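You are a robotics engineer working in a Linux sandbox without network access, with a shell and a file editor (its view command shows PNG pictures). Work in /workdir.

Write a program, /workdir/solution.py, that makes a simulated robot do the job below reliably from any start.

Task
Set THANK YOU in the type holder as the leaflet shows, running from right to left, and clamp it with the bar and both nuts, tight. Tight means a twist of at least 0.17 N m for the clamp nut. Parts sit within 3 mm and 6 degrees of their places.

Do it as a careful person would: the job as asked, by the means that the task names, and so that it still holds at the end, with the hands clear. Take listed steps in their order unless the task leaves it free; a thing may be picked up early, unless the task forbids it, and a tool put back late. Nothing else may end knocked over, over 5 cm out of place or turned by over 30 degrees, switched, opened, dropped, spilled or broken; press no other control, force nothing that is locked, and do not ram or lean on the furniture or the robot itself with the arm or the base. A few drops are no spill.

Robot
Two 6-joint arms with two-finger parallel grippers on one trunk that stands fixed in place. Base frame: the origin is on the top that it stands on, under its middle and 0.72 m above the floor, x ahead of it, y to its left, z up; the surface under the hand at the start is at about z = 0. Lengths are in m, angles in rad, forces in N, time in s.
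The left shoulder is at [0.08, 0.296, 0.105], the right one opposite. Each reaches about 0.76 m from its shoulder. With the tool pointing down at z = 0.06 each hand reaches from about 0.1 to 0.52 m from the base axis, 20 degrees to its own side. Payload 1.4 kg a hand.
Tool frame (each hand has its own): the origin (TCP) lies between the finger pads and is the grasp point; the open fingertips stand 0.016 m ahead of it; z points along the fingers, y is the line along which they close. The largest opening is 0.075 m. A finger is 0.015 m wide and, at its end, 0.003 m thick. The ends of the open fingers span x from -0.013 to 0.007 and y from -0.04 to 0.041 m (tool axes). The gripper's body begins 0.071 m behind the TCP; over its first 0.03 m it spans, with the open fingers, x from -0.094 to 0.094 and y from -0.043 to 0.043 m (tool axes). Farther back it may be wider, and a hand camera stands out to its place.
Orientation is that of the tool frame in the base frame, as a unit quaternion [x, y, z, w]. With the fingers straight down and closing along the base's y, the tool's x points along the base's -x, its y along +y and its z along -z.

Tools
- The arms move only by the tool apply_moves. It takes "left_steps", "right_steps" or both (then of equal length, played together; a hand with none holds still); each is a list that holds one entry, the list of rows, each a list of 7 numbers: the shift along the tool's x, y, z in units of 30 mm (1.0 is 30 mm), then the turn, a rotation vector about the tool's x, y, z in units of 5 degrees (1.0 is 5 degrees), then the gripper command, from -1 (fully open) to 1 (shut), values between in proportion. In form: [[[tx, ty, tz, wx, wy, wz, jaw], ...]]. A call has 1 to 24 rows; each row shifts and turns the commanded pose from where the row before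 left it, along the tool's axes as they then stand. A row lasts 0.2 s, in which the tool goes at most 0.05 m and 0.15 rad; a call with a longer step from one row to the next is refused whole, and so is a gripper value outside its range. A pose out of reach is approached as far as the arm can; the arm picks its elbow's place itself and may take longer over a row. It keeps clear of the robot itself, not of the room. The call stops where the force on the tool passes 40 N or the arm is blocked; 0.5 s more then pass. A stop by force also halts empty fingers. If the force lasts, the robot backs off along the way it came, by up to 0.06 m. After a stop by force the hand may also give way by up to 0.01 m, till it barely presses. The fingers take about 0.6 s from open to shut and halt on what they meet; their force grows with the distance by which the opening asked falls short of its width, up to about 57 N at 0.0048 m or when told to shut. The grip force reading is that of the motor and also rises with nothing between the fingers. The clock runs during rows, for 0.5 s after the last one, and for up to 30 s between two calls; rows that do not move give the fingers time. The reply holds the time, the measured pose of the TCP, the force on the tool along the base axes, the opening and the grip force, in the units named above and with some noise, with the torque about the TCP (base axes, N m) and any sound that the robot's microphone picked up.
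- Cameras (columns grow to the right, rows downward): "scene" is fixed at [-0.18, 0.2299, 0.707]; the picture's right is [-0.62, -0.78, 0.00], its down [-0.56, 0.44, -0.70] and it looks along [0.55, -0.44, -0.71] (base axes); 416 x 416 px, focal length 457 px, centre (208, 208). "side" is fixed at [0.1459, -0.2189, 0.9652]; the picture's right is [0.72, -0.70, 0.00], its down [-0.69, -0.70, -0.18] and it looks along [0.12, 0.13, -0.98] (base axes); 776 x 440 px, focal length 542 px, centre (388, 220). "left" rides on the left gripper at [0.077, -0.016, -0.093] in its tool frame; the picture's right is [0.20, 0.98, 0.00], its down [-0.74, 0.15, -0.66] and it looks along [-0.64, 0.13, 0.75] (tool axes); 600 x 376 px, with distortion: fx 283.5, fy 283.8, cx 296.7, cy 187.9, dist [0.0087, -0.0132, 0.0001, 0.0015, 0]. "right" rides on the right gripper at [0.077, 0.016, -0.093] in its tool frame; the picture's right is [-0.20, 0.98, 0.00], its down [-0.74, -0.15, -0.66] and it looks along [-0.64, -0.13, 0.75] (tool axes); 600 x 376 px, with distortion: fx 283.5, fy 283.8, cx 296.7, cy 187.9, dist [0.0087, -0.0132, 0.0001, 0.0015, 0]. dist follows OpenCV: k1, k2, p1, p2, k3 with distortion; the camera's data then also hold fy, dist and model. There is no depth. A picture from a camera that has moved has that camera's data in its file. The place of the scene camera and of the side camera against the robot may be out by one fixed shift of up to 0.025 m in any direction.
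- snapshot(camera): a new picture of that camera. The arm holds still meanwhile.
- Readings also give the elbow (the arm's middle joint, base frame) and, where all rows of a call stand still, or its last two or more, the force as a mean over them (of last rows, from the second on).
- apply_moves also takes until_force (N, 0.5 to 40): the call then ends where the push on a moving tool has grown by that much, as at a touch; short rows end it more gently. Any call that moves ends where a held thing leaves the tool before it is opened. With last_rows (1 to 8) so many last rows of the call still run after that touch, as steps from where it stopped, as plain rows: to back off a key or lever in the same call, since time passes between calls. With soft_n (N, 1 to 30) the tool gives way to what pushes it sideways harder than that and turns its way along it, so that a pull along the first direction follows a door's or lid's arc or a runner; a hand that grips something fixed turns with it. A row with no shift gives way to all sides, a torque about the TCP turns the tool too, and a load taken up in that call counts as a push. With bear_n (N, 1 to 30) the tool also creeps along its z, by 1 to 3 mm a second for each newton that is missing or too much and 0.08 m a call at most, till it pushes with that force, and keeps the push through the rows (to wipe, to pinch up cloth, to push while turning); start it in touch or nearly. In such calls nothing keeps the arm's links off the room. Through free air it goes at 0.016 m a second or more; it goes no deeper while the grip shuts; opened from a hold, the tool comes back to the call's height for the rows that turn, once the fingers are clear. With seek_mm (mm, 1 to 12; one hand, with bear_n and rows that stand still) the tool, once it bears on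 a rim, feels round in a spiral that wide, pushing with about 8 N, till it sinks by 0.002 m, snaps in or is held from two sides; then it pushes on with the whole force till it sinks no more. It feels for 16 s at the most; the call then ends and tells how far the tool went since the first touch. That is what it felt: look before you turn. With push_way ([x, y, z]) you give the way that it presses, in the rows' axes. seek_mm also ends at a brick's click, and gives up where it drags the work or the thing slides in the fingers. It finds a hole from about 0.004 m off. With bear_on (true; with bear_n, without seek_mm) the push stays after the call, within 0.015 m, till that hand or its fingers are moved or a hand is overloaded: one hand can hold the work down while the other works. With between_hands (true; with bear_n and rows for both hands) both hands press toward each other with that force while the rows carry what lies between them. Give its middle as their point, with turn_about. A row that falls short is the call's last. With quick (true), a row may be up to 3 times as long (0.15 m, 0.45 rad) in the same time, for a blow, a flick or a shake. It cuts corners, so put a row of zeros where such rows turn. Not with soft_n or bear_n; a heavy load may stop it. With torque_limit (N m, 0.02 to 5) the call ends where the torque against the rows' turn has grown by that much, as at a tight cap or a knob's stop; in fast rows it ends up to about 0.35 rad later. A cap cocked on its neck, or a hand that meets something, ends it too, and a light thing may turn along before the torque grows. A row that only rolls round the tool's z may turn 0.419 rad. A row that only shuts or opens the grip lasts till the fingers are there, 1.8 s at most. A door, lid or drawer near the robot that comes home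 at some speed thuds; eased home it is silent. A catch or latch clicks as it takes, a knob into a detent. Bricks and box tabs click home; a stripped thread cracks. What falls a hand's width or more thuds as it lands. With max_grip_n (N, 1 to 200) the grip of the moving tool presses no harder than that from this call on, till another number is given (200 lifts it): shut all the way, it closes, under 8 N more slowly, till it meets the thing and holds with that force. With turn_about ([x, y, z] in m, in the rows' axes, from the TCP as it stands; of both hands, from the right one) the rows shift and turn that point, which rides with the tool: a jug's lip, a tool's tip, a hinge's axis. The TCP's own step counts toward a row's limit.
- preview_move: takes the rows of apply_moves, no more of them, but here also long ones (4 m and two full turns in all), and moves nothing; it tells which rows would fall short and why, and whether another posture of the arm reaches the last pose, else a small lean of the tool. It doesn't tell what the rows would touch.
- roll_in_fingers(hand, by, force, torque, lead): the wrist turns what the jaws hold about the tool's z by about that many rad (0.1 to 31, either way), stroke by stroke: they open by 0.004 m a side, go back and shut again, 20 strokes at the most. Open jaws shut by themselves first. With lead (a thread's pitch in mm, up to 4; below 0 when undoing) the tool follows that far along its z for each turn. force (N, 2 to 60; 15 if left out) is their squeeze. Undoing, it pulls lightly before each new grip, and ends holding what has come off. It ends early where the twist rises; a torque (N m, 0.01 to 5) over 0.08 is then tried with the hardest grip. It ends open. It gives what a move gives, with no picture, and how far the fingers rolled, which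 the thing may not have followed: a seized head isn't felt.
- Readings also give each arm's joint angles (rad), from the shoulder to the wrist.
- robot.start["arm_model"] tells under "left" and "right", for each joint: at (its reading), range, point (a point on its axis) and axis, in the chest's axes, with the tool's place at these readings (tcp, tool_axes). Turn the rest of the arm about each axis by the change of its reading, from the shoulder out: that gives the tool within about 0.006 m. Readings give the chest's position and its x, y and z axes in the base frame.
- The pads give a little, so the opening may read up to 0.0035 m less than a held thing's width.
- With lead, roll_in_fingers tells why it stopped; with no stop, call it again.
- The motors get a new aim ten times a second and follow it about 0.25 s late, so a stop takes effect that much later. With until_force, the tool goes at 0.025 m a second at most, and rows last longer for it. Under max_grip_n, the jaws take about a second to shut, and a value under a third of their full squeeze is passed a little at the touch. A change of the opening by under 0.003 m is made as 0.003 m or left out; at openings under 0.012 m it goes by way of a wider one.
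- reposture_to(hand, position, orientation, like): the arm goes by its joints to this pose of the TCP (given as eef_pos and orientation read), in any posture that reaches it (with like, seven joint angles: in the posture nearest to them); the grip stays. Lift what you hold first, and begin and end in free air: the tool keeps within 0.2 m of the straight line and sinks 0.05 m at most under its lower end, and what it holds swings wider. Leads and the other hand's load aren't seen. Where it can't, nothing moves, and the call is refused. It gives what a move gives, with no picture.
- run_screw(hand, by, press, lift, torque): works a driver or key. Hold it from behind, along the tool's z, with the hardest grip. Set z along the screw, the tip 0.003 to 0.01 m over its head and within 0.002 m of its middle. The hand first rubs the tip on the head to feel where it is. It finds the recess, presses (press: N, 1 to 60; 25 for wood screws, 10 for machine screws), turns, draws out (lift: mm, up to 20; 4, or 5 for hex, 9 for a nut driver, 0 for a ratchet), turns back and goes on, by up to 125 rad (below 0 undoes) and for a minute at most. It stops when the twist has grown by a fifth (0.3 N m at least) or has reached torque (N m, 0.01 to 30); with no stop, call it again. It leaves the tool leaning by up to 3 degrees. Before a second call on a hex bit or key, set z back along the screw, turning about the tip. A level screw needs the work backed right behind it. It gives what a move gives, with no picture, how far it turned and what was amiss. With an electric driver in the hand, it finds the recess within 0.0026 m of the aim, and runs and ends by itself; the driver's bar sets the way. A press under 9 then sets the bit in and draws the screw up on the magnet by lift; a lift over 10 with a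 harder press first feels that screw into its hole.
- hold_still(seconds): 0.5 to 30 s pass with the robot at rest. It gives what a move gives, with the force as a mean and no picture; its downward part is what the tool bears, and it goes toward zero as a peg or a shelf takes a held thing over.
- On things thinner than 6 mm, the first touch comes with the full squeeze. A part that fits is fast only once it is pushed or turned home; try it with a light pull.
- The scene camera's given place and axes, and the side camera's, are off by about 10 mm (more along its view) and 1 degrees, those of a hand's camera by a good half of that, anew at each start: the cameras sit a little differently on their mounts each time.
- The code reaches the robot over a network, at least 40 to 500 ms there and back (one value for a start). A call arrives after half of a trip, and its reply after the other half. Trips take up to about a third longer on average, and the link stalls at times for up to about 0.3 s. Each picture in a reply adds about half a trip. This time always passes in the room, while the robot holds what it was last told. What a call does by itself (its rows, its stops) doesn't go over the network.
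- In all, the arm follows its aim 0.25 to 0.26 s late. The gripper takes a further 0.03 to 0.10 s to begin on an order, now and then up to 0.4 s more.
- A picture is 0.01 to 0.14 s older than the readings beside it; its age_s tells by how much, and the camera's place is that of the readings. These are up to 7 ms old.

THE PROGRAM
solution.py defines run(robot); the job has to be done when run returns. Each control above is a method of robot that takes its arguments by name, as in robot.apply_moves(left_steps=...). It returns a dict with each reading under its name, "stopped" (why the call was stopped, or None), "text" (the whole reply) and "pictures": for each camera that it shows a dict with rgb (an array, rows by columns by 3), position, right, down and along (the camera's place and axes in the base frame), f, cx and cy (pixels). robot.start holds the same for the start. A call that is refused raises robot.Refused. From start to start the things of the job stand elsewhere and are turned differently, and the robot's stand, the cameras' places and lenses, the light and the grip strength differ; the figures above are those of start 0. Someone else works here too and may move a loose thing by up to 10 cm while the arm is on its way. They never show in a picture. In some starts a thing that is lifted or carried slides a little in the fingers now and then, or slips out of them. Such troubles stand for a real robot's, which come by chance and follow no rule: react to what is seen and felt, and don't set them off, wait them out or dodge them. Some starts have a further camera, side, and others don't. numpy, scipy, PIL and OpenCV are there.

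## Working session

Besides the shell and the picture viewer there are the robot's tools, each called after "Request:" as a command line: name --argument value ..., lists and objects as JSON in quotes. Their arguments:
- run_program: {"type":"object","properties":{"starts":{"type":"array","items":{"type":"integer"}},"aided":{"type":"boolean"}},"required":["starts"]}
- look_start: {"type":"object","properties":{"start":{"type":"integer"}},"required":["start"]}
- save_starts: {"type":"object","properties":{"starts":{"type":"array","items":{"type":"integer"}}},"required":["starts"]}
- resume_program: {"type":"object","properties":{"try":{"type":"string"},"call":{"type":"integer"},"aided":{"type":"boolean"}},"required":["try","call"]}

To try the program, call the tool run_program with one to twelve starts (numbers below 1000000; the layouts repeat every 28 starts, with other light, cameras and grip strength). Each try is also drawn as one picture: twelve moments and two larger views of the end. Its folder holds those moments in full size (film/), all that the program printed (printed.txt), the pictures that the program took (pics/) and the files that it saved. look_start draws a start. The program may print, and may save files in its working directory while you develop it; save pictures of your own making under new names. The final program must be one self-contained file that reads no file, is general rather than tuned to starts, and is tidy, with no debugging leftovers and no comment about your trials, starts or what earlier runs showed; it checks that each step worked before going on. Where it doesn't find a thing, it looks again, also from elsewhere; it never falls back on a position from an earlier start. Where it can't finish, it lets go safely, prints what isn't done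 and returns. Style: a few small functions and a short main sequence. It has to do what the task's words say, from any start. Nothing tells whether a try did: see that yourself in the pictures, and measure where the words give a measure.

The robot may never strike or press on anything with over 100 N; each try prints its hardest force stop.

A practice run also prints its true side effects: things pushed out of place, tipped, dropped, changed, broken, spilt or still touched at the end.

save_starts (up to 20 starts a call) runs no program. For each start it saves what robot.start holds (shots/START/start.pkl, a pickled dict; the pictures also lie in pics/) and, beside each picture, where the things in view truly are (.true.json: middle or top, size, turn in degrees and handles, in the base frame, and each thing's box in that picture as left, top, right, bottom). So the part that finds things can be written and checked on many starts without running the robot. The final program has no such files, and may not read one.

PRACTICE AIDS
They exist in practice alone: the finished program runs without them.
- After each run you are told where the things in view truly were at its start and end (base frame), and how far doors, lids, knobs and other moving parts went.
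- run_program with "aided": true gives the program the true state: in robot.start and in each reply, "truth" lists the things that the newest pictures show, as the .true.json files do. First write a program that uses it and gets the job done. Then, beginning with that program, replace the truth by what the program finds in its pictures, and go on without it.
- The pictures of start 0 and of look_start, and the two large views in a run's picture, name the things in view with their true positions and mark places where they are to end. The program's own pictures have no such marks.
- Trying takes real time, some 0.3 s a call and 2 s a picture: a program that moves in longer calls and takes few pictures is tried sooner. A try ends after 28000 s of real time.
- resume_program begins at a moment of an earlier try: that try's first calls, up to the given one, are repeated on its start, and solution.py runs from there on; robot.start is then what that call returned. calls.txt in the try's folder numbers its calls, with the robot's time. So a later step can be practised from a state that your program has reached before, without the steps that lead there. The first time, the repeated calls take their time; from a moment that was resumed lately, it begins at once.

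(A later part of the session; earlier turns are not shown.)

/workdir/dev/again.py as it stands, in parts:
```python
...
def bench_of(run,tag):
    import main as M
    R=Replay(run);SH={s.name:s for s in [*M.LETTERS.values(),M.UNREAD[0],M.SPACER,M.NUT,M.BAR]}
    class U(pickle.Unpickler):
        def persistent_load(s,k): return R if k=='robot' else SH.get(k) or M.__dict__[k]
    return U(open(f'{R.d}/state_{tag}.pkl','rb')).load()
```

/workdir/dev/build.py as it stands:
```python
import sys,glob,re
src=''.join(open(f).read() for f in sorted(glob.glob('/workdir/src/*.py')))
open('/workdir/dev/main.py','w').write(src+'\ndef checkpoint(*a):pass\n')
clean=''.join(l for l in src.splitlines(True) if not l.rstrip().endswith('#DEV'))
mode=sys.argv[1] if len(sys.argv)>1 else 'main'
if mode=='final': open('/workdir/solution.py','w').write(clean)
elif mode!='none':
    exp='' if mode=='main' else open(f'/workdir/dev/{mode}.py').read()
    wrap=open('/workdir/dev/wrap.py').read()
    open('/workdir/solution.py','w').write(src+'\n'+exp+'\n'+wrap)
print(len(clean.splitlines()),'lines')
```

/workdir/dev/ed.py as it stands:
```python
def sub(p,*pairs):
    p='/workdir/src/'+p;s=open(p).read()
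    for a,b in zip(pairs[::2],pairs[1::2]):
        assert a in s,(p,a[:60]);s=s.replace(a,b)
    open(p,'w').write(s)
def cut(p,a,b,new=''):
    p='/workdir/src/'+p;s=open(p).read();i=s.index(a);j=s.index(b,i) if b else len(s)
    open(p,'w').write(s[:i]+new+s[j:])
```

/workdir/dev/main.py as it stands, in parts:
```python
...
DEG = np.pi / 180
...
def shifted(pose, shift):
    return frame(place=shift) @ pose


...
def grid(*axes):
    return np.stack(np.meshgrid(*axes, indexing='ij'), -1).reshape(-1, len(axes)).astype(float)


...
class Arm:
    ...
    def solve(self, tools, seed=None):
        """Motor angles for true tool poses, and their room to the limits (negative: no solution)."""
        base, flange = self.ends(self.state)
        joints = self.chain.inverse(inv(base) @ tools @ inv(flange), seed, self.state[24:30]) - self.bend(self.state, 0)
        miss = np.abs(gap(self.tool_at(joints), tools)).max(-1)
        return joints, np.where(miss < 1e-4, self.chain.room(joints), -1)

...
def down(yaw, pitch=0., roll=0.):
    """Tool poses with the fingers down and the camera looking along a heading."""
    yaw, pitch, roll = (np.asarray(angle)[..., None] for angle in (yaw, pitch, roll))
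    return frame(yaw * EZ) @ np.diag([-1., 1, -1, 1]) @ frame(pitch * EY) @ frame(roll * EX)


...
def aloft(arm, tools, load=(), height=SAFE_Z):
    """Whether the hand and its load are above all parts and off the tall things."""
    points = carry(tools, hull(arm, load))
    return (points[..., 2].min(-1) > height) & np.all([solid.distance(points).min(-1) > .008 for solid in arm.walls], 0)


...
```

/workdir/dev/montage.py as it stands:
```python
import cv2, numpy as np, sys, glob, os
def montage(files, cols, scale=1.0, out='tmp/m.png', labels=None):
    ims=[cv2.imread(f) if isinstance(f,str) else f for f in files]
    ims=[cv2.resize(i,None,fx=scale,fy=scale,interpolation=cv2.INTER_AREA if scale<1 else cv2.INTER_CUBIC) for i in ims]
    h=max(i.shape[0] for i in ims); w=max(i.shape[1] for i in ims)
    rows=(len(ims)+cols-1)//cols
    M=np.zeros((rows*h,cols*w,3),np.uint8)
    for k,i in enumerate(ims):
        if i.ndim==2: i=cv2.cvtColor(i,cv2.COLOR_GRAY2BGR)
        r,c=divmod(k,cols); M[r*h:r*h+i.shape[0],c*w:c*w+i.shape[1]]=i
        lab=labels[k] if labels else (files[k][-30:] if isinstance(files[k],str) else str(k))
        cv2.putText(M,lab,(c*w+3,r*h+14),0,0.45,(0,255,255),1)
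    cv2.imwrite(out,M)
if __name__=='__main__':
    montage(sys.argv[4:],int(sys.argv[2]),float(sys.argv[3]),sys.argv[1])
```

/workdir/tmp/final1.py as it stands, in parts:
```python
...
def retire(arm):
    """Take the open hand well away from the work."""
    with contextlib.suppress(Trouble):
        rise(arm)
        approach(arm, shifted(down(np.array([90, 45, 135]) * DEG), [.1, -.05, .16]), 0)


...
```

View /workdir/runs/047_start225/film.png

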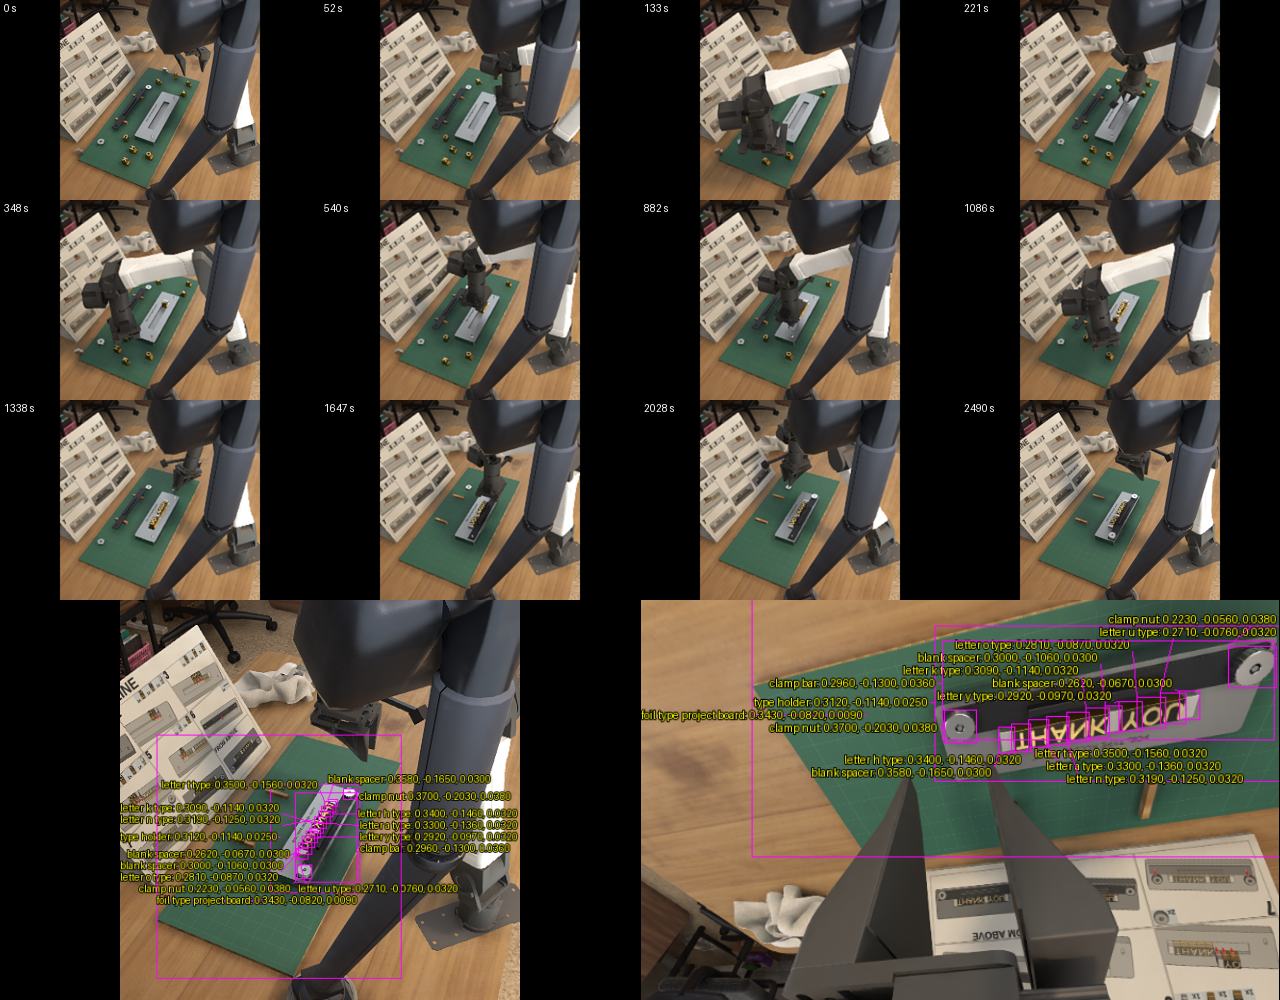

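Request:
run_program --starts '[232,233,234,235,237,250]'

```text
start 232: the program ran to its end; ended at 2239 s after 1050 calls; force stops 0; side effects: none; picture: runs/048_start232/film.png
truly, at the start (base frame, m): type holder middle [0.311, -0.113, 0.025], turned -45.0 degrees; blank spacer middle [0.101, -0.129, 0.01], turned -128.0 degrees; letter t type middle [0.506, -0.257, 0.02], turned 37.0 degrees; letter h type middle [0.203, 0.019, 0.02], turned -45.0 degrees; letter a type middle [0.39, -0.287, 0.02], turned -30.0 degrees; letter n type middle [0.491, -0.192, 0.02], turned 166.0 degrees; letter k type middle [0.168, 0.055, 0.02], turned -45.0 degrees; blank spacer middle [0.278, 0.205, 0.01], turned 7.0 degrees; letter y type middle [0.437, -0.299, 0.02], turned -45.0 degrees; letter o type middle [0.18, -0.026, 0.02], turned -18.0 degrees; letter u type middle [0.271, 0.047, 0.02], turned 64.0 degrees; blank spacer middle [0.478, -0.325, 0.018], turned -173.0 degrees; clamp bar middle [0.439, 0.002, 0.014], turned -52.0 degrees; clamp nut middle [0.279, 0.112, 0.012], turned -45.0 degrees; clamp nut middle [0.535, -0.174, 0.012], turned 77.0 degrees; foil type project board middle [0.343, -0.081, 0.009], turned -45.0 degrees
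truly, at the end (base frame, m): type holder middle [0.311, -0.114, 0.025], turned -45.0 degrees; blank spacer middle [0.3, -0.106, 0.03], turned -45.0 degrees; letter t type middle [0.35, -0.156, 0.032], turned -45.0 degrees; letter h type middle [0.34, -0.146, 0.032], turned -45.0 degrees; letter a type middle [0.329, -0.136, 0.032], turned -45.0 degrees; letter n type middle [0.319, -0.125, 0.032], turned -45.0 degrees; letter k type middle [0.308, -0.114, 0.032], turned -45.0 degrees; blank spacer middle [0.262, -0.067, 0.03], turned -45.0 degrees; letter y type middle [0.292, -0.097, 0.032], turned -45.0 degrees; letter o type middle [0.281, -0.087, 0.032], turned -45.0 degrees; letter u type middle [0.271, -0.076, 0.032], turned -45.0 degrees; blank spacer middle [0.358, -0.164, 0.03], turned -45.0 degrees; clamp bar middle [0.296, -0.129, 0.036], turned -45.0 degrees; clamp nut middle [0.369, -0.203, 0.038], turned -79.0 degrees; clamp nut middle [0.222, -0.055, 0.038], turned 156.0 degrees; foil type project board middle [0.343, -0.082, 0.009], turned -45.0 degrees
lay_bar: the bar is askew in the hand
THANK YOU is set and clamped.

start 233: the program ran to its end; ended at 2600 s after 1160 calls; force stops 0; side effects: none; picture: runs/048_start233/film.png
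truly, at the start (base frame, m): type holder middle [0.311, -0.113, 0.025], turned -45.0 degrees; blank spacer middle [0.078, -0.071, 0.01], turned 95.0 degrees; letter t type middle [0.503, -0.273, 0.02], turned -16.0 degrees; letter h type middle [0.203, 0.019, 0.02], turned -45.0 degrees; letter a type middle [0.401, -0.263, 0.02], turned -45.0 degrees; letter n type middle [0.479, -0.204, 0.02], turned -170.0 degrees; letter k type middle [0.168, 0.055, 0.02], turned -45.0 degrees; blank spacer middle [0.261, 0.202, 0.005], turned 139.0 degrees; letter y type middle [0.457, -0.343, 0.02], turned 34.0 degrees; letter o type middle [0.161, -0.023, 0.02], turned -45.0 degrees; letter u type middle [0.246, 0.032, 0.02], turned 33.0 degrees; blank spacer middle [0.487, -0.311, 0.018], turned -48.0 degrees; clamp bar middle [0.396, -0.028, 0.024], turned -45.0 degrees; clamp nut middle [0.296, 0.096, 0.012], turned -152.0 degrees; clamp nut middle [0.494, -0.08, 0.012], turned -94.0 degrees; foil type project board middle [0.343, -0.081, 0.009], turned -45.0 degrees
truly, at the end (base frame, m): type holder middle [0.311, -0.114, 0.025], turned -45.0 degrees; blank spacer middle [0.358, -0.164, 0.03], turned -45.0 degrees; letter t type middle [0.35, -0.156, 0.032], turned -45.0 degrees; letter h type middle [0.34, -0.146, 0.032], turned -45.0 degrees; letter a type middle [0.329, -0.135, 0.032], turned -45.0 degrees; letter n type middle [0.319, -0.124, 0.032], turned -45.0 degrees; letter k type middle [0.308, -0.114, 0.032], turned -45.0 degrees; blank spacer middle [0.262, -0.067, 0.03], turned -45.0 degrees; letter y type middle [0.292, -0.097, 0.032], turned -45.0 degrees; letter o type middle [0.281, -0.087, 0.032], turned -45.0 degrees; letter u type middle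 [0.27, -0.076, 0.032], turned -45.0 degrees; blank spacer middle [0.3, -0.106, 0.03], turned -45.0 degrees; clamp bar middle [0.296, -0.13, 0.036], turned -45.0 degrees; clamp nut middle [0.222, -0.055, 0.038], turned -163.0 degrees; clamp nut middle [0.369, -0.203, 0.038], turned -99.0 degrees; foil type project board middle [0.343, -0.081, 0.009], turned -45.0 degrees
THANK YOU is set and clamped.

start 234: the program ran to its end; ended at 2670 s after 1252 calls; force stops 0; side effects: none; picture: runs/048_start234/film.png
truly, at the start (base frame, m): type holder middle [0.311, -0.113, 0.025], turned -45.0 degrees; blank spacer middle [0.153, -0.085, 0.014], turned -61.0 degrees; letter t type middle [0.479, -0.256, 0.02], turned -45.0 degrees; letter h type middle [0.203, 0.019, 0.02], turned -45.0 degrees; letter a type middle [0.401, -0.263, 0.02], turned -45.0 degrees; letter n type middle [0.468, -0.218, 0.02], turned 154.0 degrees; letter k type middle [0.168, 0.055, 0.02], turned -45.0 degrees; blank spacer middle [0.235, 0.226, 0.01], turned 88.0 degrees; letter y type middle [0.437, -0.299, 0.02], turned -45.0 degrees; letter o type middle [0.15, -0.032, 0.02], turned -45.0 degrees; letter u type middle [0.262, 0.054, 0.02], turned -88.0 degrees; blank spacer middle [0.571, -0.212, 0.018], turned -162.0 degrees; clamp bar middle [0.396, -0.028, 0.024], turned -45.0 degrees; clamp nut middle [0.279, 0.112, 0.012], turned -45.0 degrees; clamp nut middle [0.569, -0.125, 0.01], turned -8.0 degrees; foil type project board middle [0.343, -0.081, 0.009], turned -45.0 degrees
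truly, at the end (base frame, m): type holder middle [0.312, -0.114, 0.025], turned -45.0 degrees; blank spacer middle [0.3, -0.106, 0.03], turned -45.0 degrees; letter t type middle [0.35, -0.156, 0.032], turned -45.0 degrees; letter h type middle [0.341, -0.146, 0.032], turned -45.0 degrees; letter a type middle [0.33, -0.136, 0.032], turned -45.0 degrees; letter n type middle [0.319, -0.125, 0.032], turned -45.0 degrees; letter k type middle [0.309, -0.114, 0.032], turned -45.0 degrees; blank spacer middle [0.262, -0.067, 0.03], turned -45.0 degrees; letter y type middle [0.292, -0.097, 0.032], turned -45.0 degrees; letter o type middle [0.281, -0.087, 0.032], turned -45.0 degrees; letter u type middle [0.27, -0.076, 0.032], turned -45.0 degrees; blank spacer middle [0.359, -0.164, 0.03], turned -45.0 degrees; clamp bar middle [0.296, -0.129, 0.036], turned -45.0 degrees; clamp nut middle [0.37, -0.203, 0.038], turned 115.0 degrees; clamp nut middle [0.223, -0.055, 0.038], turned -3.0 degrees; foil type project board middle [0.343, -0.082, 0.009], turned -45.0 degrees
seat_type: stopped in row 16 (right hand): the held thing left the tool; the commanded pose is now the measured one
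THANK YOU is set and clamped.

start 235: the program ran to its end; ended at 3124 s after 1381 calls; force stops 0; side effects: none; picture: runs/048_start235/film.png
truly, at the start (base frame, m): type holder middle [0.311, -0.113, 0.025], turned -45.0 degrees; blank spacer middle [0.181, -0.088, 0.018], turned -109.0 degrees; letter t type middle [0.479, -0.256, 0.02], turned -45.0 degrees; letter h type middle [0.203, 0.019, 0.02], turned -45.0 degrees; letter a type middle [0.401, -0.263, 0.02], turned -45.0 degrees; letter n type middle [0.498, -0.203, 0.02], turned -135.0 degrees; letter k type middle [0.168, 0.055, 0.02], turned -45.0 degrees; blank spacer middle [0.21, 0.097, 0.018], turned -45.0 degrees; letter y type middle [0.437, -0.299, 0.02], turned -45.0 degrees; letter o type middle [0.161, -0.023, 0.02], turned -45.0 degrees; letter u type middle [0.258, 0.041, 0.02], turned 6.0 degrees; blank spacer middle [0.547, -0.193, 0.018], turned -162.0 degrees; clamp bar middle [0.437, -0.012, 0.018], turned -55.0 degrees; clamp nut middle [0.279, 0.112, 0.012], turned -45.0 degrees; clamp nut middle [0.532, -0.07, 0.004], turned -59.0 degrees; foil type project board middle [0.343, -0.081, 0.009], turned -45.0 degrees
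truly, at the end (base frame, m): type holder middle [0.312, -0.113, 0.025], turned -45.0 degrees; blank spacer middle [0.301, -0.105, 0.03], turned -45.0 degrees; letter t type middle [0.351, -0.155, 0.032], turned -45.0 degrees; letter h type middle [0.341, -0.146, 0.032], turned -45.0 degrees; letter a type middle [0.33, -0.135, 0.032], turned -45.0 degrees; letter n type middle [0.319, -0.124, 0.032], turned -45.0 degrees; letter k type middle [0.309, -0.113, 0.032], turned -45.0 degrees; blank spacer middle [0.262, -0.067, 0.03], turned -45.0 degrees; letter y type middle [0.292, -0.097, 0.032], turned -45.0 degrees; letter o type middle [0.282, -0.086, 0.032], turned -45.0 degrees; letter u type middle [0.271, -0.075, 0.032], turned -45.0 degrees; blank spacer middle [0.359, -0.163, 0.03], turned -45.0 degrees; clamp bar middle [0.296, -0.128, 0.036], turned -45.0 degrees; clamp nut middle [0.223, -0.055, 0.038], turned -50.0 degrees; clamp nut middle [0.37, -0.202, 0.038], turned 28.0 degrees; foil type project board middle [0.344, -0.081, 0.009], turned -45.0 degrees
seat_type: stopped in row 15 (right hand): the held thing left the tool; the commanded pose is now the measured one
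lay_bar: the bar is askew in the hand
lay_bar: the bar is not where it was
lay_bar: the bar is not where it was
THANK YOU is set and clamped.

start 237: the program ran to its end; ended at 2538 s after 1056 calls; force stops 0; side effects: none; picture: runs/048_start237/film.png
truly, at the start (base frame, m): type holder middle [0.311, -0.184, 0.025], turned -45.0 degrees; blank spacer middle [0.096, -0.095, 0.01], turned -124.0 degrees; letter t type middle [0.493, -0.314, 0.02], turned -104.0 degrees; letter h type middle [0.203, -0.051, 0.02], turned -45.0 degrees; letter a type middle [0.424, -0.322, 0.02], turned 60.0 degrees; letter n type middle [0.475, -0.256, 0.02], turned -51.0 degrees; letter k type middle [0.168, -0.016, 0.02], turned -45.0 degrees; blank spacer middle [0.21, 0.027, 0.018], turned -45.0 degrees; letter y type middle [0.424, -0.391, 0.02], turned 15.0 degrees; letter o type middle [0.17, -0.118, 0.02], turned 118.0 degrees; letter u type middle [0.244, -0.017, 0.02], turned -158.0 degrees; blank spacer middle [0.537, -0.348, 0.01], turned 131.0 degrees; clamp bar middle [0.376, -0.101, 0.021], turned -62.0 degrees; clamp nut middle [0.327, 0.045, 0.011], turned -73.0 degrees; clamp nut middle [0.554, -0.179, 0.01], turned -141.0 degrees; foil type project board middle [0.343, -0.152, 0.009], turned -45.0 degrees
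truly, at the end (base frame, m): type holder middle [0.311, -0.184, 0.025], turned -45.0 degrees; blank spacer middle [0.358, -0.235, 0.03], turned -45.0 degrees; letter t type middle [0.35, -0.227, 0.032], turned -45.0 degrees; letter h type middle [0.34, -0.217, 0.032], turned -45.0 degrees; letter a type middle [0.329, -0.206, 0.032], turned -45.0 degrees; letter n type middle [0.319, -0.195, 0.032], turned -45.0 degrees; letter k type middle [0.308, -0.185, 0.032], turned -45.0 degrees; blank spacer middle [0.3, -0.176, 0.03], turned -45.0 degrees; letter y type middle [0.292, -0.168, 0.032], turned -45.0 degrees; letter o type middle [0.281, -0.157, 0.032], turned -45.0 degrees; letter u type middle [0.27, -0.147, 0.032], turned -45.0 degrees; blank spacer middle [0.261, -0.138, 0.03], turned -45.0 degrees; clamp bar middle [0.295, -0.2, 0.036], turned 135.0 degrees; clamp nut middle [0.222, -0.126, 0.038], turned -83.0 degrees; clamp nut middle [0.369, -0.274, 0.038], turned -150.0 degrees; foil type project board middle [0.343, -0.152, 0.009], turned -45.0 degrees
THANK YOU is set and clamped.

start 250: the program ran to its end; ended at 2938 s after 1337 calls; force stops 0; side effects: none; picture: runs/048_start250/film.png
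truly, at the start (base frame, m): type holder middle [0.311, -0.113, 0.025], turned -45.0 degrees; blank spacer middle [0.088, -0.081, 0.01], turned -6.0 degrees; letter t type middle [0.504, -0.318, 0.016], turned 34.0 degrees; letter h type middle [0.206, -0.005, 0.02], turned -137.0 degrees; letter a type middle [0.425, -0.26, 0.02], turned 45.0 degrees; letter n type middle [0.455, -0.157, 0.02], turned -162.0 degrees; letter k type middle [0.168, 0.055, 0.02], turned -45.0 degrees; blank spacer middle [0.28, 0.192, 0.01], turned 23.0 degrees; letter y type middle [0.443, -0.321, 0.02], turned 138.0 degrees; letter o type middle [0.161, -0.023, 0.02], turned -45.0 degrees; letter u type middle [0.266, 0.057, 0.02], turned -120.0 degrees; blank spacer middle [0.582, -0.169, 0.018], turned 7.0 degrees; clamp bar middle [0.447, 0.001, 0.011], turned -45.0 degrees; clamp nut middle [0.29, 0.092, 0.012], turned -163.0 degrees; clamp nut middle [0.476, -0.114, 0.012], turned -45.0 degrees; foil type project board middle [0.343, -0.081, 0.009], turned -45.0 degrees
truly, at the end (base frame, m): type holder middle [0.311, -0.114, 0.025], turned -45.0 degrees; blank spacer middle [0.358, -0.164, 0.03], turned -45.0 degrees; letter t type middle [0.35, -0.156, 0.032], turned -45.0 degrees; letter h type middle [0.34, -0.146, 0.032], turned -45.0 degrees; letter a type middle [0.329, -0.135, 0.032], turned -45.0 degrees; letter n type middle [0.319, -0.124, 0.032], turned -45.0 degrees; letter k type middle [0.308, -0.114, 0.032], turned -45.0 degrees; blank spacer middle [0.262, -0.067, 0.03], turned -45.0 degrees; letter y type middle [0.291, -0.097, 0.032], turned -45.0 degrees; letter o type middle [0.281, -0.087, 0.032], turned -45.0 degrees; letter u type middle [0.27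, -0.076, 0.032], turned -45.0 degrees; blank spacer middle [0.3, -0.105, 0.03], turned -45.0 degrees; clamp bar middle [0.296, -0.13, 0.036], turned -45.0 degrees; clamp nut middle [0.222, -0.055, 0.038], turned -16.0 degrees; clamp nut middle [0.369, -0.203, 0.038], turned -52.0 degrees; foil type project board middle [0.343, -0.082, 0.009], turned -45.0 degrees
lay_bar: the bar is askew in the hand
THANK YOU is set and clamped.
```

```bash
cd /workdir; for d in runs/04[5-8]_start*; do [ -f $d/solution.py ] && (cmp -s solution.py $d/solution.py || echo "differs $d"); done; cmp solution.py tmp/final1.py && echo final; grep -nE "#DEV|checkpoint|open\(|pickle|truth" solution.py; echo "done: $(grep -l 'set and clamped' runs/04[5-8]_start*/printed.txt | wc -l)"; for w in "left the tool" "askew" "does not lie" "not on its stud" "no way\|out of reach" "not where"; do echo "$w: $(cat runs/04[5-8]_start*/printed.txt | grep -c "$w") in $(grep -l "$w" runs/04[5-8]_start*/printed.txt | sed 's/.*start//;s/\/.*//' | tr '\n' ' ')"; done
python3 - <<'E'
import glob,cv2,numpy as np
T=[]
for d in sorted(glob.glob('runs/04[78]_start*')):
    im=cv2.imread(d+'/film.png')[600:,640:];im=cv2.resize(im,(400,250),interpolation=cv2.INTER_AREA);cv2.putText(im,d[-3:],(2,16),0,.6,(0,0,255),2);T.append(im)
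while len(T)%4:T.append(T[0]*0)
cv2.imwrite('tmp/a.png',np.vstack([np.hstack(T[i:i+4]) for i in range(0,len(T),4)]))
E
```

```text
final
done: 28
left the tool: 7 in 208 210 219 223 234 235 
askew: 5 in 211 216 232 235 250 
does not lie: 1 in 211 
not on its stud: 2 in 219 
no way\|out of reach: 5 in 217 220 228 
not where: 3 in 217 235 
```

View /workdir/tmp/a.png

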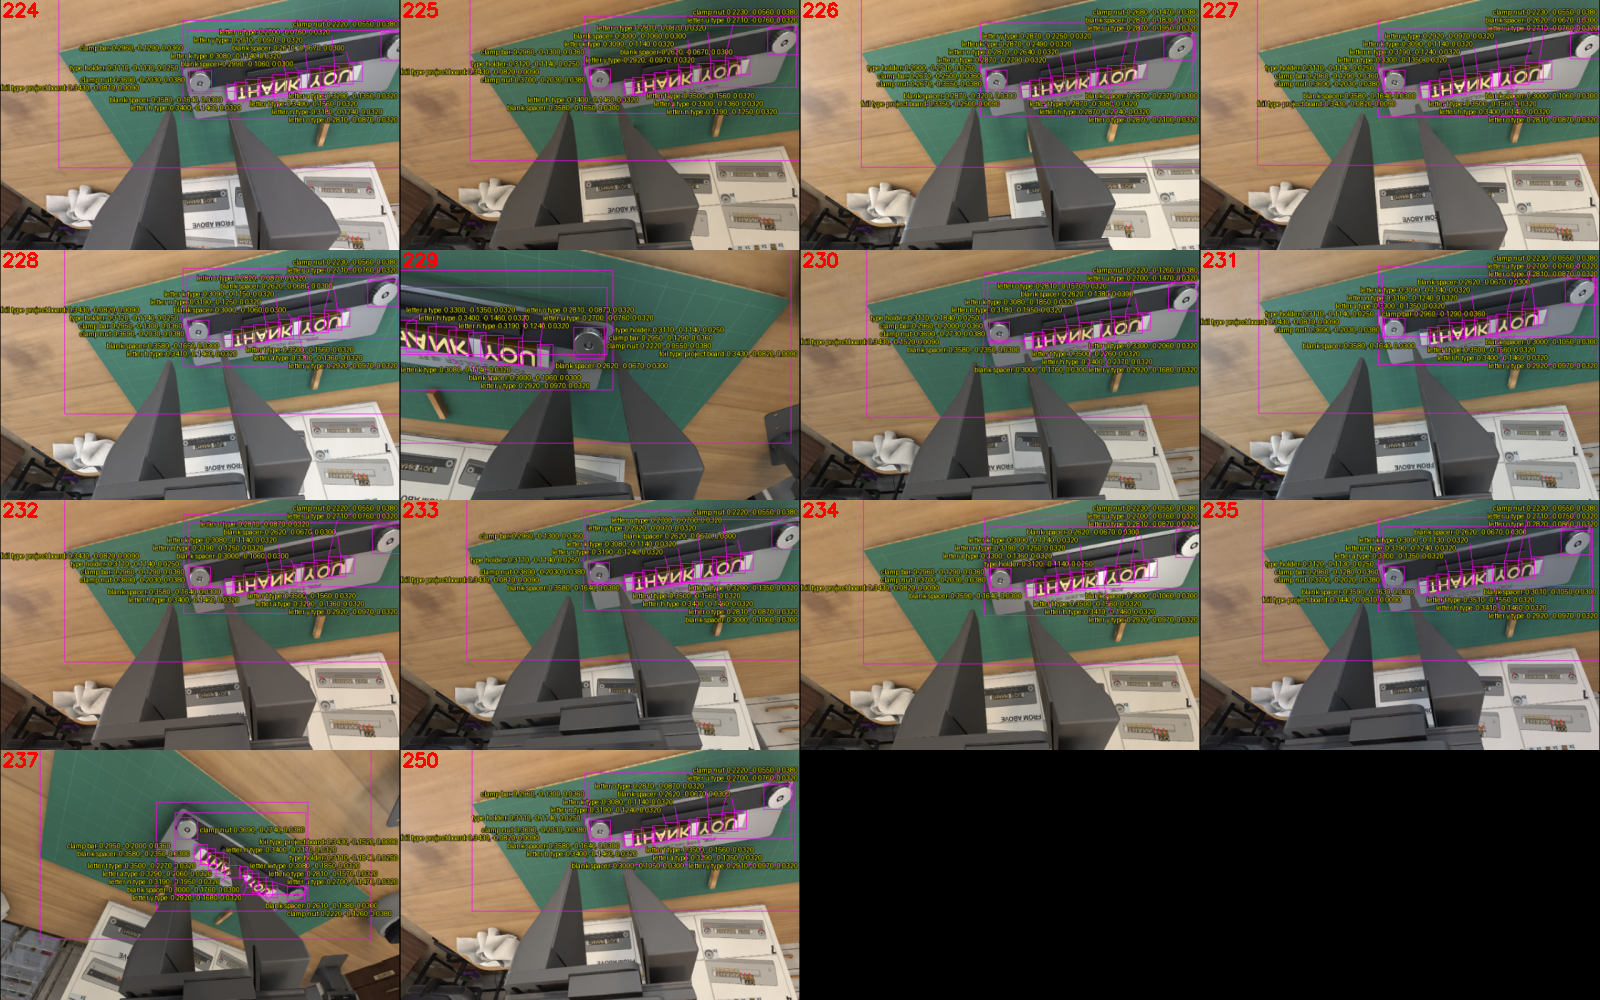

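```bash
cd /workdir; for d in runs/04[5-8]_start*; do [ -f $d/calls.txt ] && echo "${d##*start} $(tail -3 $d/calls.txt | awk '{printf $4" "}')"; done | grep -v "apply_moves preview_move apply_moves"; cd dev; python3 build.py none; cat > r1.py <<'E'
from again import *
from main import *
import glob
np.set_printoptions(suppress=True,linewidth=200,precision=2)
R=[]
opts=grid([90,45,135],[0,20,-20])
for d in sorted(glob.glob('../runs/0[34]*/state_0.pkl'))[-48:]:
    try:arm=bench_of(d.split('/')[2],0).arm
    except Exception as e:continue
    t=shifted(down(*(opts*DEG).T),[.1,-.05,.16])
    R.append(np.where(aloft(arm,t,height=.1),arm.solve(t)[1],-9))
R=np.array(R);print(len(R));print(opts.T);print('min',R.min(0));print('med',np.median(R,0));print('none of the upright ones',(R[:,::3].max(1)<=0).sum())
E
OMP_NUM_THREADS=1 timeout 550 python3 r1.py; cmp ../solution.py ../tmp/final1.py
```

```text
229 reposture_to apply_moves apply_moves 
1967 lines
48
[[ 90.  90.  90.  45.  45.  45. 135. 135. 135.]
 [  0.  20. -20.   0.  20. -20.   0.  20. -20.]]
min [-0.05 -0.42  0.23 -0.06 -0.47  0.34 -0.02 -0.14 -0.04]
med [ 0.06 -0.26  0.37  0.05 -0.31  0.4   0.08 -0.03  0.13]
none of the upright ones 2
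```

```bash
cd /workdir/dev; python3 - <<'E'
from ed import *
sub('i_job.py',"down(np.array([90, 45, 135]) * DEG), [.1, -.05, .16])","down(*(grid([90, 45, 135], [-20, 0]) * DEG).T), [.1, -.05, .16])")
E
python3 build.py final; cd ..; diff tmp/final1.py solution.py; cp solution.py tmp/final2.py
```

```text
1967 lines
1949c1949
<         approach(arm, shifted(down(np.array([90, 45, 135]) * DEG), [.1, -.05, .16]), 0)
---
>         approach(arm, shifted(down(*(grid([90, 45, 135], [-20, 0]) * DEG).T), [.1, -.05, .16]), 0)
```

Request:
run_program --starts '[251,252,253,254,255,256]'

```text
start 251: the program ran to its end; ended at 2948 s after 1305 calls; force stops 0; side effects: none; picture: runs/049_start251/film.png
truly, at the start (base frame, m): type holder middle [0.276, -0.219, 0.025], turned -45.0 degrees; blank spacer middle [0.082, -0.16, 0.005], turned -147.0 degrees; letter t type middle [0.465, -0.361, 0.02], turned 87.0 degrees; letter h type middle [0.168, -0.087, 0.02], turned -45.0 degrees; letter a type middle [0.366, -0.369, 0.02], turned -45.0 degrees; letter n type middle [0.416, -0.289, 0.02], turned -140.0 degrees; letter k type middle [0.133, -0.051, 0.02], turned -45.0 degrees; blank spacer middle [0.175, -0.009, 0.018], turned -45.0 degrees; letter y type middle [0.401, -0.405, 0.02], turned -45.0 degrees; letter o type middle [0.126, -0.129, 0.02], turned -45.0 degrees; letter u type middle [0.236, -0.054, 0.02], turned -12.0 degrees; blank spacer middle [0.544, -0.323, 0.018], turned 110.0 degrees; clamp bar middle [0.424, -0.136, 0.014], turned -49.0 degrees; clamp nut middle [0.281, 0.021, 0.011], turned -36.0 degrees; clamp nut middle [0.489, -0.171, 0.004], turned 175.0 degrees; foil type project board middle [0.308, -0.187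, 0.009], turned -45.0 degrees
truly, at the end (base frame, m): type holder middle [0.276, -0.22, 0.025], turned -45.0 degrees; blank spacer middle [0.323, -0.271, 0.03], turned -45.0 degrees; letter t type middle [0.315, -0.263, 0.032], turned -45.0 degrees; letter h type middle [0.305, -0.253, 0.032], turned -45.0 degrees; letter a type middle [0.294, -0.242, 0.032], turned -45.0 degrees; letter n type middle [0.283, -0.231, 0.032], turned -45.0 degrees; letter k type middle [0.273, -0.221, 0.032], turned -45.0 degrees; blank spacer middle [0.226, -0.174, 0.03], turned -45.0 degrees; letter y type middle [0.256, -0.204, 0.032], turned -45.0 degrees; letter o type middle [0.246, -0.193, 0.032], turned -45.0 degrees; letter u type middle [0.235, -0.182, 0.032], turned -45.0 degrees; blank spacer middle [0.265, -0.212, 0.03], turned -45.0 degrees; clamp bar middle [0.261, -0.236, 0.036], turned 135.0 degrees; clamp nut middle [0.187, -0.162, 0.038], turned -72.0 degrees; clamp nut middle [0.334, -0.309, 0.038], turned 168.0 degrees; foil type project board middle [0.308, -0.188, 0.009], turned -45.0 degrees
lay_bar: the bar does not lie on the holder
THANK YOU is set and clamped.

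start 252: the program ran to its end; ended at 2633 s after 1080 calls; force stops 0; side effects: none; picture: runs/049_start252/film.png
truly, at the start (base frame, m): type holder middle [0.311, -0.113, 0.025], turned -45.0 degrees; blank spacer middle [0.129, -0.066, 0.01], turned 129.0 degrees; letter t type middle [0.514, -0.285, 0.02], turned 172.0 degrees; letter h type middle [0.203, 0.019, 0.02], turned -45.0 degrees; letter a type middle [0.401, -0.263, 0.02], turned -45.0 degrees; letter n type middle [0.448, -0.158, 0.02], turned 125.0 degrees; letter k type middle [0.168, 0.055, 0.02], turned -45.0 degrees; blank spacer middle [0.27, 0.184, 0.014], turned -31.0 degrees; letter y type middle [0.457, -0.342, 0.02], turned 84.0 degrees; letter o type middle [0.161, -0.023, 0.02], turned -45.0 degrees; letter u type middle [0.272, 0.033, 0.02], turned 112.0 degrees; blank spacer middle [0.499, -0.237, 0.018], turned 169.0 degrees; clamp bar middle [0.449, -0.06, 0.024], turned 143.0 degrees; clamp nut middle [0.279, 0.112, 0.012], turned -45.0 degrees; clamp nut middle [0.502, -0.117, 0.012], turned 48.0 degrees; foil type project board middle [0.343, -0.081, 0.009], turned -45.0 degrees
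truly, at the end (base frame, m): type holder middle [0.311, -0.113, 0.025], turned -45.0 degrees; blank spacer middle [0.3, -0.105, 0.03], turned -45.0 degrees; letter t type middle [0.35, -0.156, 0.032], turned -45.0 degrees; letter h type middle [0.34, -0.146, 0.032], turned -45.0 degrees; letter a type middle [0.329, -0.135, 0.032], turned -45.0 degrees; letter n type middle [0.318, -0.124, 0.032], turned -45.0 degrees; letter k type middle [0.308, -0.114, 0.032], turned -45.0 degrees; blank spacer middle [0.358, -0.164, 0.03], turned -45.0 degrees; letter y type middle [0.291, -0.097, 0.032], turned -45.0 degrees; letter o type middle [0.281, -0.086, 0.032], turned -45.0 degrees; letter u type middle [0.27, -0.076, 0.032], turned -45.0 degrees; blank spacer middle [0.261, -0.067, 0.03], turned -45.0 degrees; clamp bar middle [0.296, -0.129, 0.036], turned 135.0 degrees; clamp nut middle [0.369, -0.203, 0.038], turned -178.0 degrees; clamp nut middle [0.222, -0.055, 0.038], turned -142.0 degrees; foil type project board middle [0.343, -0.081, 0.009], turned -45.0 degrees
THANK YOU is set and clamped.

start 253: the program ran to its end; ended at 2175 s after 1038 calls; force stops 0; side effects: none; picture: runs/049_start253/film.png
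truly, at the start (base frame, m): type holder middle [0.311, -0.113, 0.025], turned -45.0 degrees; blank spacer middle [0.077, -0.079, 0.01], turned -131.0 degrees; letter t type middle [0.504, -0.268, 0.02], turned -111.0 degrees; letter h type middle [0.203, 0.019, 0.02], turned -45.0 degrees; letter a type middle [0.39, -0.251, 0.02], turned 118.0 degrees; letter n type middle [0.496, -0.186, 0.02], turned 0.0 degrees; letter k type middle [0.168, 0.055, 0.02], turned -45.0 degrees; blank spacer middle [0.268, 0.189, 0.013], turned -16.0 degrees; letter y type middle [0.437, -0.299, 0.02], turned -45.0 degrees; letter o type middle [0.161, -0.023, 0.02], turned -45.0 degrees; letter u type middle [0.259, 0.027, 0.02], turned 53.0 degrees; blank spacer middle [0.561, -0.242, 0.018], turned -42.0 degrees; clamp bar middle [0.396, -0.028, 0.024], turned -45.0 degrees; clamp nut middle [0.279, 0.112, 0.012], turned -45.0 degrees; clamp nut middle [0.484, -0.135, 0.012], turned -1.0 degrees; foil type project board middle [0.343, -0.081, 0.009], turned -45.0 degrees
truly, at the end (base frame, m): type holder middle [0.311, -0.114, 0.025], turned -45.0 degrees; blank spacer middle [0.3, -0.106, 0.03], turned -45.0 degrees; letter t type middle [0.35, -0.156, 0.032], turned -45.0 degrees; letter h type middle [0.341, -0.146, 0.032], turned -45.0 degrees; letter a type middle [0.329, -0.136, 0.032], turned -45.0 degrees; letter n type middle [0.319, -0.125, 0.032], turned -45.0 degrees; letter k type middle [0.309, -0.114, 0.032], turned -45.0 degrees; blank spacer middle [0.358, -0.165, 0.03], turned -45.0 degrees; letter y type middle [0.292, -0.098, 0.032], turned -45.0 degrees; letter o type middle [0.281, -0.087, 0.032], turned -45.0 degrees; letter u type middle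 [0.27, -0.076, 0.032], turned -45.0 degrees; blank spacer middle [0.262, -0.068, 0.03], turned -45.0 degrees; clamp bar middle [0.296, -0.13, 0.036], turned -45.0 degrees; clamp nut middle [0.369, -0.203, 0.038], turned 133.0 degrees; clamp nut middle [0.223, -0.056, 0.038], turned 15.0 degrees; foil type project board middle [0.343, -0.082, 0.009], turned -45.0 degrees
THANK YOU is set and clamped.

start 254: the program ran to its end; ended at 2639 s after 1222 calls; force stops 0; side effects: none; picture: runs/049_start254/film.png
truly, at the start (base frame, m): type holder middle [0.29, -0.25, 0.025], turned -90.0 degrees; blank spacer middle [0.115, -0.095, 0.01], turned 32.0 degrees; letter t type middle [0.352, -0.529, 0.012], turned -93.0 degrees; letter h type middle [0.304, -0.09, 0.02], turned -4.0 degrees; letter a type middle [0.229, -0.405, 0.02], turned -81.0 degrees; letter n type middle [0.368, -0.42, 0.02], turned -90.0 degrees; letter k type middle [0.308, -0.03, 0.02], turned -90.0 degrees; blank spacer middle [0.368, -0.03, 0.018], turned -90.0 degrees; letter y type middle [0.254, -0.545, 0.007], turned -8.0 degrees; letter o type middle [0.251, -0.095, 0.02], turned 3.0 degrees; letter u type middle [0.372, -0.141, 0.02], turned -36.0 degrees; blank spacer middle [0.389, -0.532, 0.005], turned -102.0 degrees; clamp bar middle [0.41, -0.25, 0.024], turned -90.0 degrees; clamp nut middle [0.427, -0.1, 0.012], turned 117.0 degrees; clamp nut middle [0.434, -0.454, 0.012], turned -2.0 degrees; foil type project board middle [0.335, -0.25, 0.009], turned -90.0 degrees
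truly, at the end (base frame, m): type holder middle [0.29, -0.25, 0.025], turned -90.0 degrees; blank spacer middle [0.287, -0.319, 0.03], turned -90.0 degrees; letter t type middle [0.287, -0.308, 0.032], turned -90.0 degrees; letter h type middle [0.287, -0.294, 0.032], turned -90.0 degrees; letter a type middle [0.287, -0.279, 0.032], turned -90.0 degrees; letter n type middle [0.287, -0.263, 0.032], turned -90.0 degrees; letter k type middle [0.287, -0.249, 0.032], turned -90.0 degrees; blank spacer middle [0.288, -0.183, 0.03], turned -90.0 degrees; letter y type middle [0.287, -0.225, 0.032], turned -90.0 degrees; letter o type middle [0.287, -0.21, 0.032], turned -90.0 degrees; letter u type middle [0.288, -0.195, 0.032], turned -90.0 degrees; blank spacer middle [0.287, -0.237, 0.03], turned -90.0 degrees; clamp bar middle [0.268, -0.25, 0.036], turned -90.0 degrees; clamp nut middle [0.268, -0.354, 0.038], turned -74.0 degrees; clamp nut middle [0.268, -0.146, 0.038], turned -10.0 degrees; foil type project board middle [0.335, -0.25, 0.009], turned -90.0 degrees
THANK YOU is set and clamped.

start 255: the program ran to its end; ended at 2873 s after 1163 calls; force stops 0; side effects: none; picture: runs/049_start255/film.png
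truly, at the start (base frame, m): type holder middle [0.311, -0.113, 0.025], turned -45.0 degrees; blank spacer middle [0.139, -0.081, 0.005], turned 29.0 degrees; letter t type middle [0.567, -0.258, 0.015], turned 56.0 degrees; letter h type middle [0.195, 0.002, 0.02], turned 107.0 degrees; letter a type middle [0.4, -0.24, 0.02], turned -2.0 degrees; letter n type middle [0.47, -0.157, 0.02], turned 64.0 degrees; letter k type middle [0.168, 0.055, 0.02], turned -45.0 degrees; blank spacer middle [0.21, 0.097, 0.018], turned -45.0 degrees; letter y type middle [0.465, -0.375, 0.012], turned -148.0 degrees; letter o type middle [0.161, -0.023, 0.02], turned -45.0 degrees; letter u type middle [0.282, 0.028, 0.02], turned -50.0 degrees; blank spacer middle [0.563, -0.182, 0.018], turned 76.0 degrees; clamp bar middle [0.396, -0.028, 0.024], turned -45.0 degrees; clamp nut middle [0.332, 0.125, 0.004], turned 46.0 degrees; clamp nut middle [0.499, -0.08, 0.012], turned 159.0 degrees; foil type project board middle [0.343, -0.081, 0.009], turned -45.0 degrees
truly, at the end (base frame, m): type holder middle [0.311, -0.113, 0.025], turned -45.0 degrees; blank spacer middle [0.3, -0.105, 0.03], turned -45.0 degrees; letter t type middle [0.35, -0.156, 0.032], turned -45.0 degrees; letter h type middle [0.34, -0.146, 0.032], turned -45.0 degrees; letter a type middle [0.329, -0.135, 0.032], turned -45.0 degrees; letter n type middle [0.319, -0.124, 0.032], turned -45.0 degrees; letter k type middle [0.308, -0.114, 0.032], turned -45.0 degrees; blank spacer middle [0.262, -0.067, 0.03], turned -45.0 degrees; letter y type middle [0.292, -0.097, 0.032], turned -45.0 degrees; letter o type middle [0.281, -0.086, 0.032], turned -45.0 degrees; letter u type middle [0.27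, -0.076, 0.032], turned -45.0 degrees; blank spacer middle [0.358, -0.164, 0.03], turned -45.0 degrees; clamp bar middle [0.295, -0.129, 0.036], turned -45.0 degrees; clamp nut middle [0.222, -0.055, 0.038], turned 41.0 degrees; clamp nut middle [0.369, -0.202, 0.038], turned 161.0 degrees; foil type project board middle [0.343, -0.081, 0.009], turned -45.0 degrees
THANK YOU is set and clamped.

start 256: the program ran to its end; ended at 2594 s after 1200 calls; force stops 0; side effects: none; picture: runs/049_start256/film.png
truly, at the start (base frame, m): type holder middle [0.311, -0.113, 0.025], turned -45.0 degrees; blank spacer middle [0.062, -0.147, 0.01], turned 112.0 degrees; letter t type middle [0.503, -0.274, 0.02], turned -37.0 degrees; letter h type middle [0.203, 0.019, 0.02], turned -45.0 degrees; letter a type middle [0.401, -0.263, 0.02], turned -45.0 degrees; letter n type middle [0.465, -0.151, 0.02], turned -132.0 degrees; letter k type middle [0.168, 0.055, 0.02], turned -45.0 degrees; blank spacer middle [0.21, 0.097, 0.018], turned -45.0 degrees; letter y type middle [0.437, -0.299, 0.02], turned -45.0 degrees; letter o type middle [0.145, -0.041, 0.02], turned -47.0 degrees; letter u type middle [0.246, 0.062, 0.02], turned -45.0 degrees; blank spacer middle [0.592, -0.241, 0.005], turned 90.0 degrees; clamp bar middle [0.46, 0.019, 0.007], turned 133.0 degrees; clamp nut middle [0.279, 0.112, 0.012], turned -45.0 degrees; clamp nut middle [0.531, -0.194, 0.012], turned -29.0 degrees; foil type project board middle [0.343, -0.081, 0.009], turned -45.0 degrees
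truly, at the end (base frame, m): type holder middle [0.312, -0.114, 0.025], turned -45.0 degrees; blank spacer middle [0.262, -0.067, 0.03], turned -45.0 degrees; letter t type middle [0.351, -0.156, 0.032], turned -45.0 degrees; letter h type middle [0.341, -0.146, 0.032], turned -45.0 degrees; letter a type middle [0.33, -0.136, 0.032], turned -45.0 degrees; letter n type middle [0.319, -0.124, 0.032], turned -45.0 degrees; letter k type middle [0.309, -0.114, 0.032], turned -45.0 degrees; blank spacer middle [0.3, -0.106, 0.03], turned -45.0 degrees; letter y type middle [0.292, -0.098, 0.032], turned -45.0 degrees; letter o type middle [0.282, -0.087, 0.032], turned -45.0 degrees; letter u type middle [0.271, -0.076, 0.032], turned -45.0 degrees; blank spacer middle [0.358, -0.164, 0.03], turned -45.0 degrees; clamp bar middle [0.296, -0.129, 0.036], turned -45.0 degrees; clamp nut middle [0.223, -0.055, 0.038], turned -60.0 degrees; clamp nut middle [0.37, -0.203, 0.038], turned -38.0 degrees; foil type project board middle [0.343, -0.082, 0.009], turned -45.0 degrees
seat_type: there is no way to a pose
seat_type: the spacer is askew in the hand
THANK YOU is set and clamped.
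```

```bash
cd /workdir; cmp solution.py tmp/final2.py && echo final2; ls -d runs/05* 2>/dev/null
```

```text
final2
```

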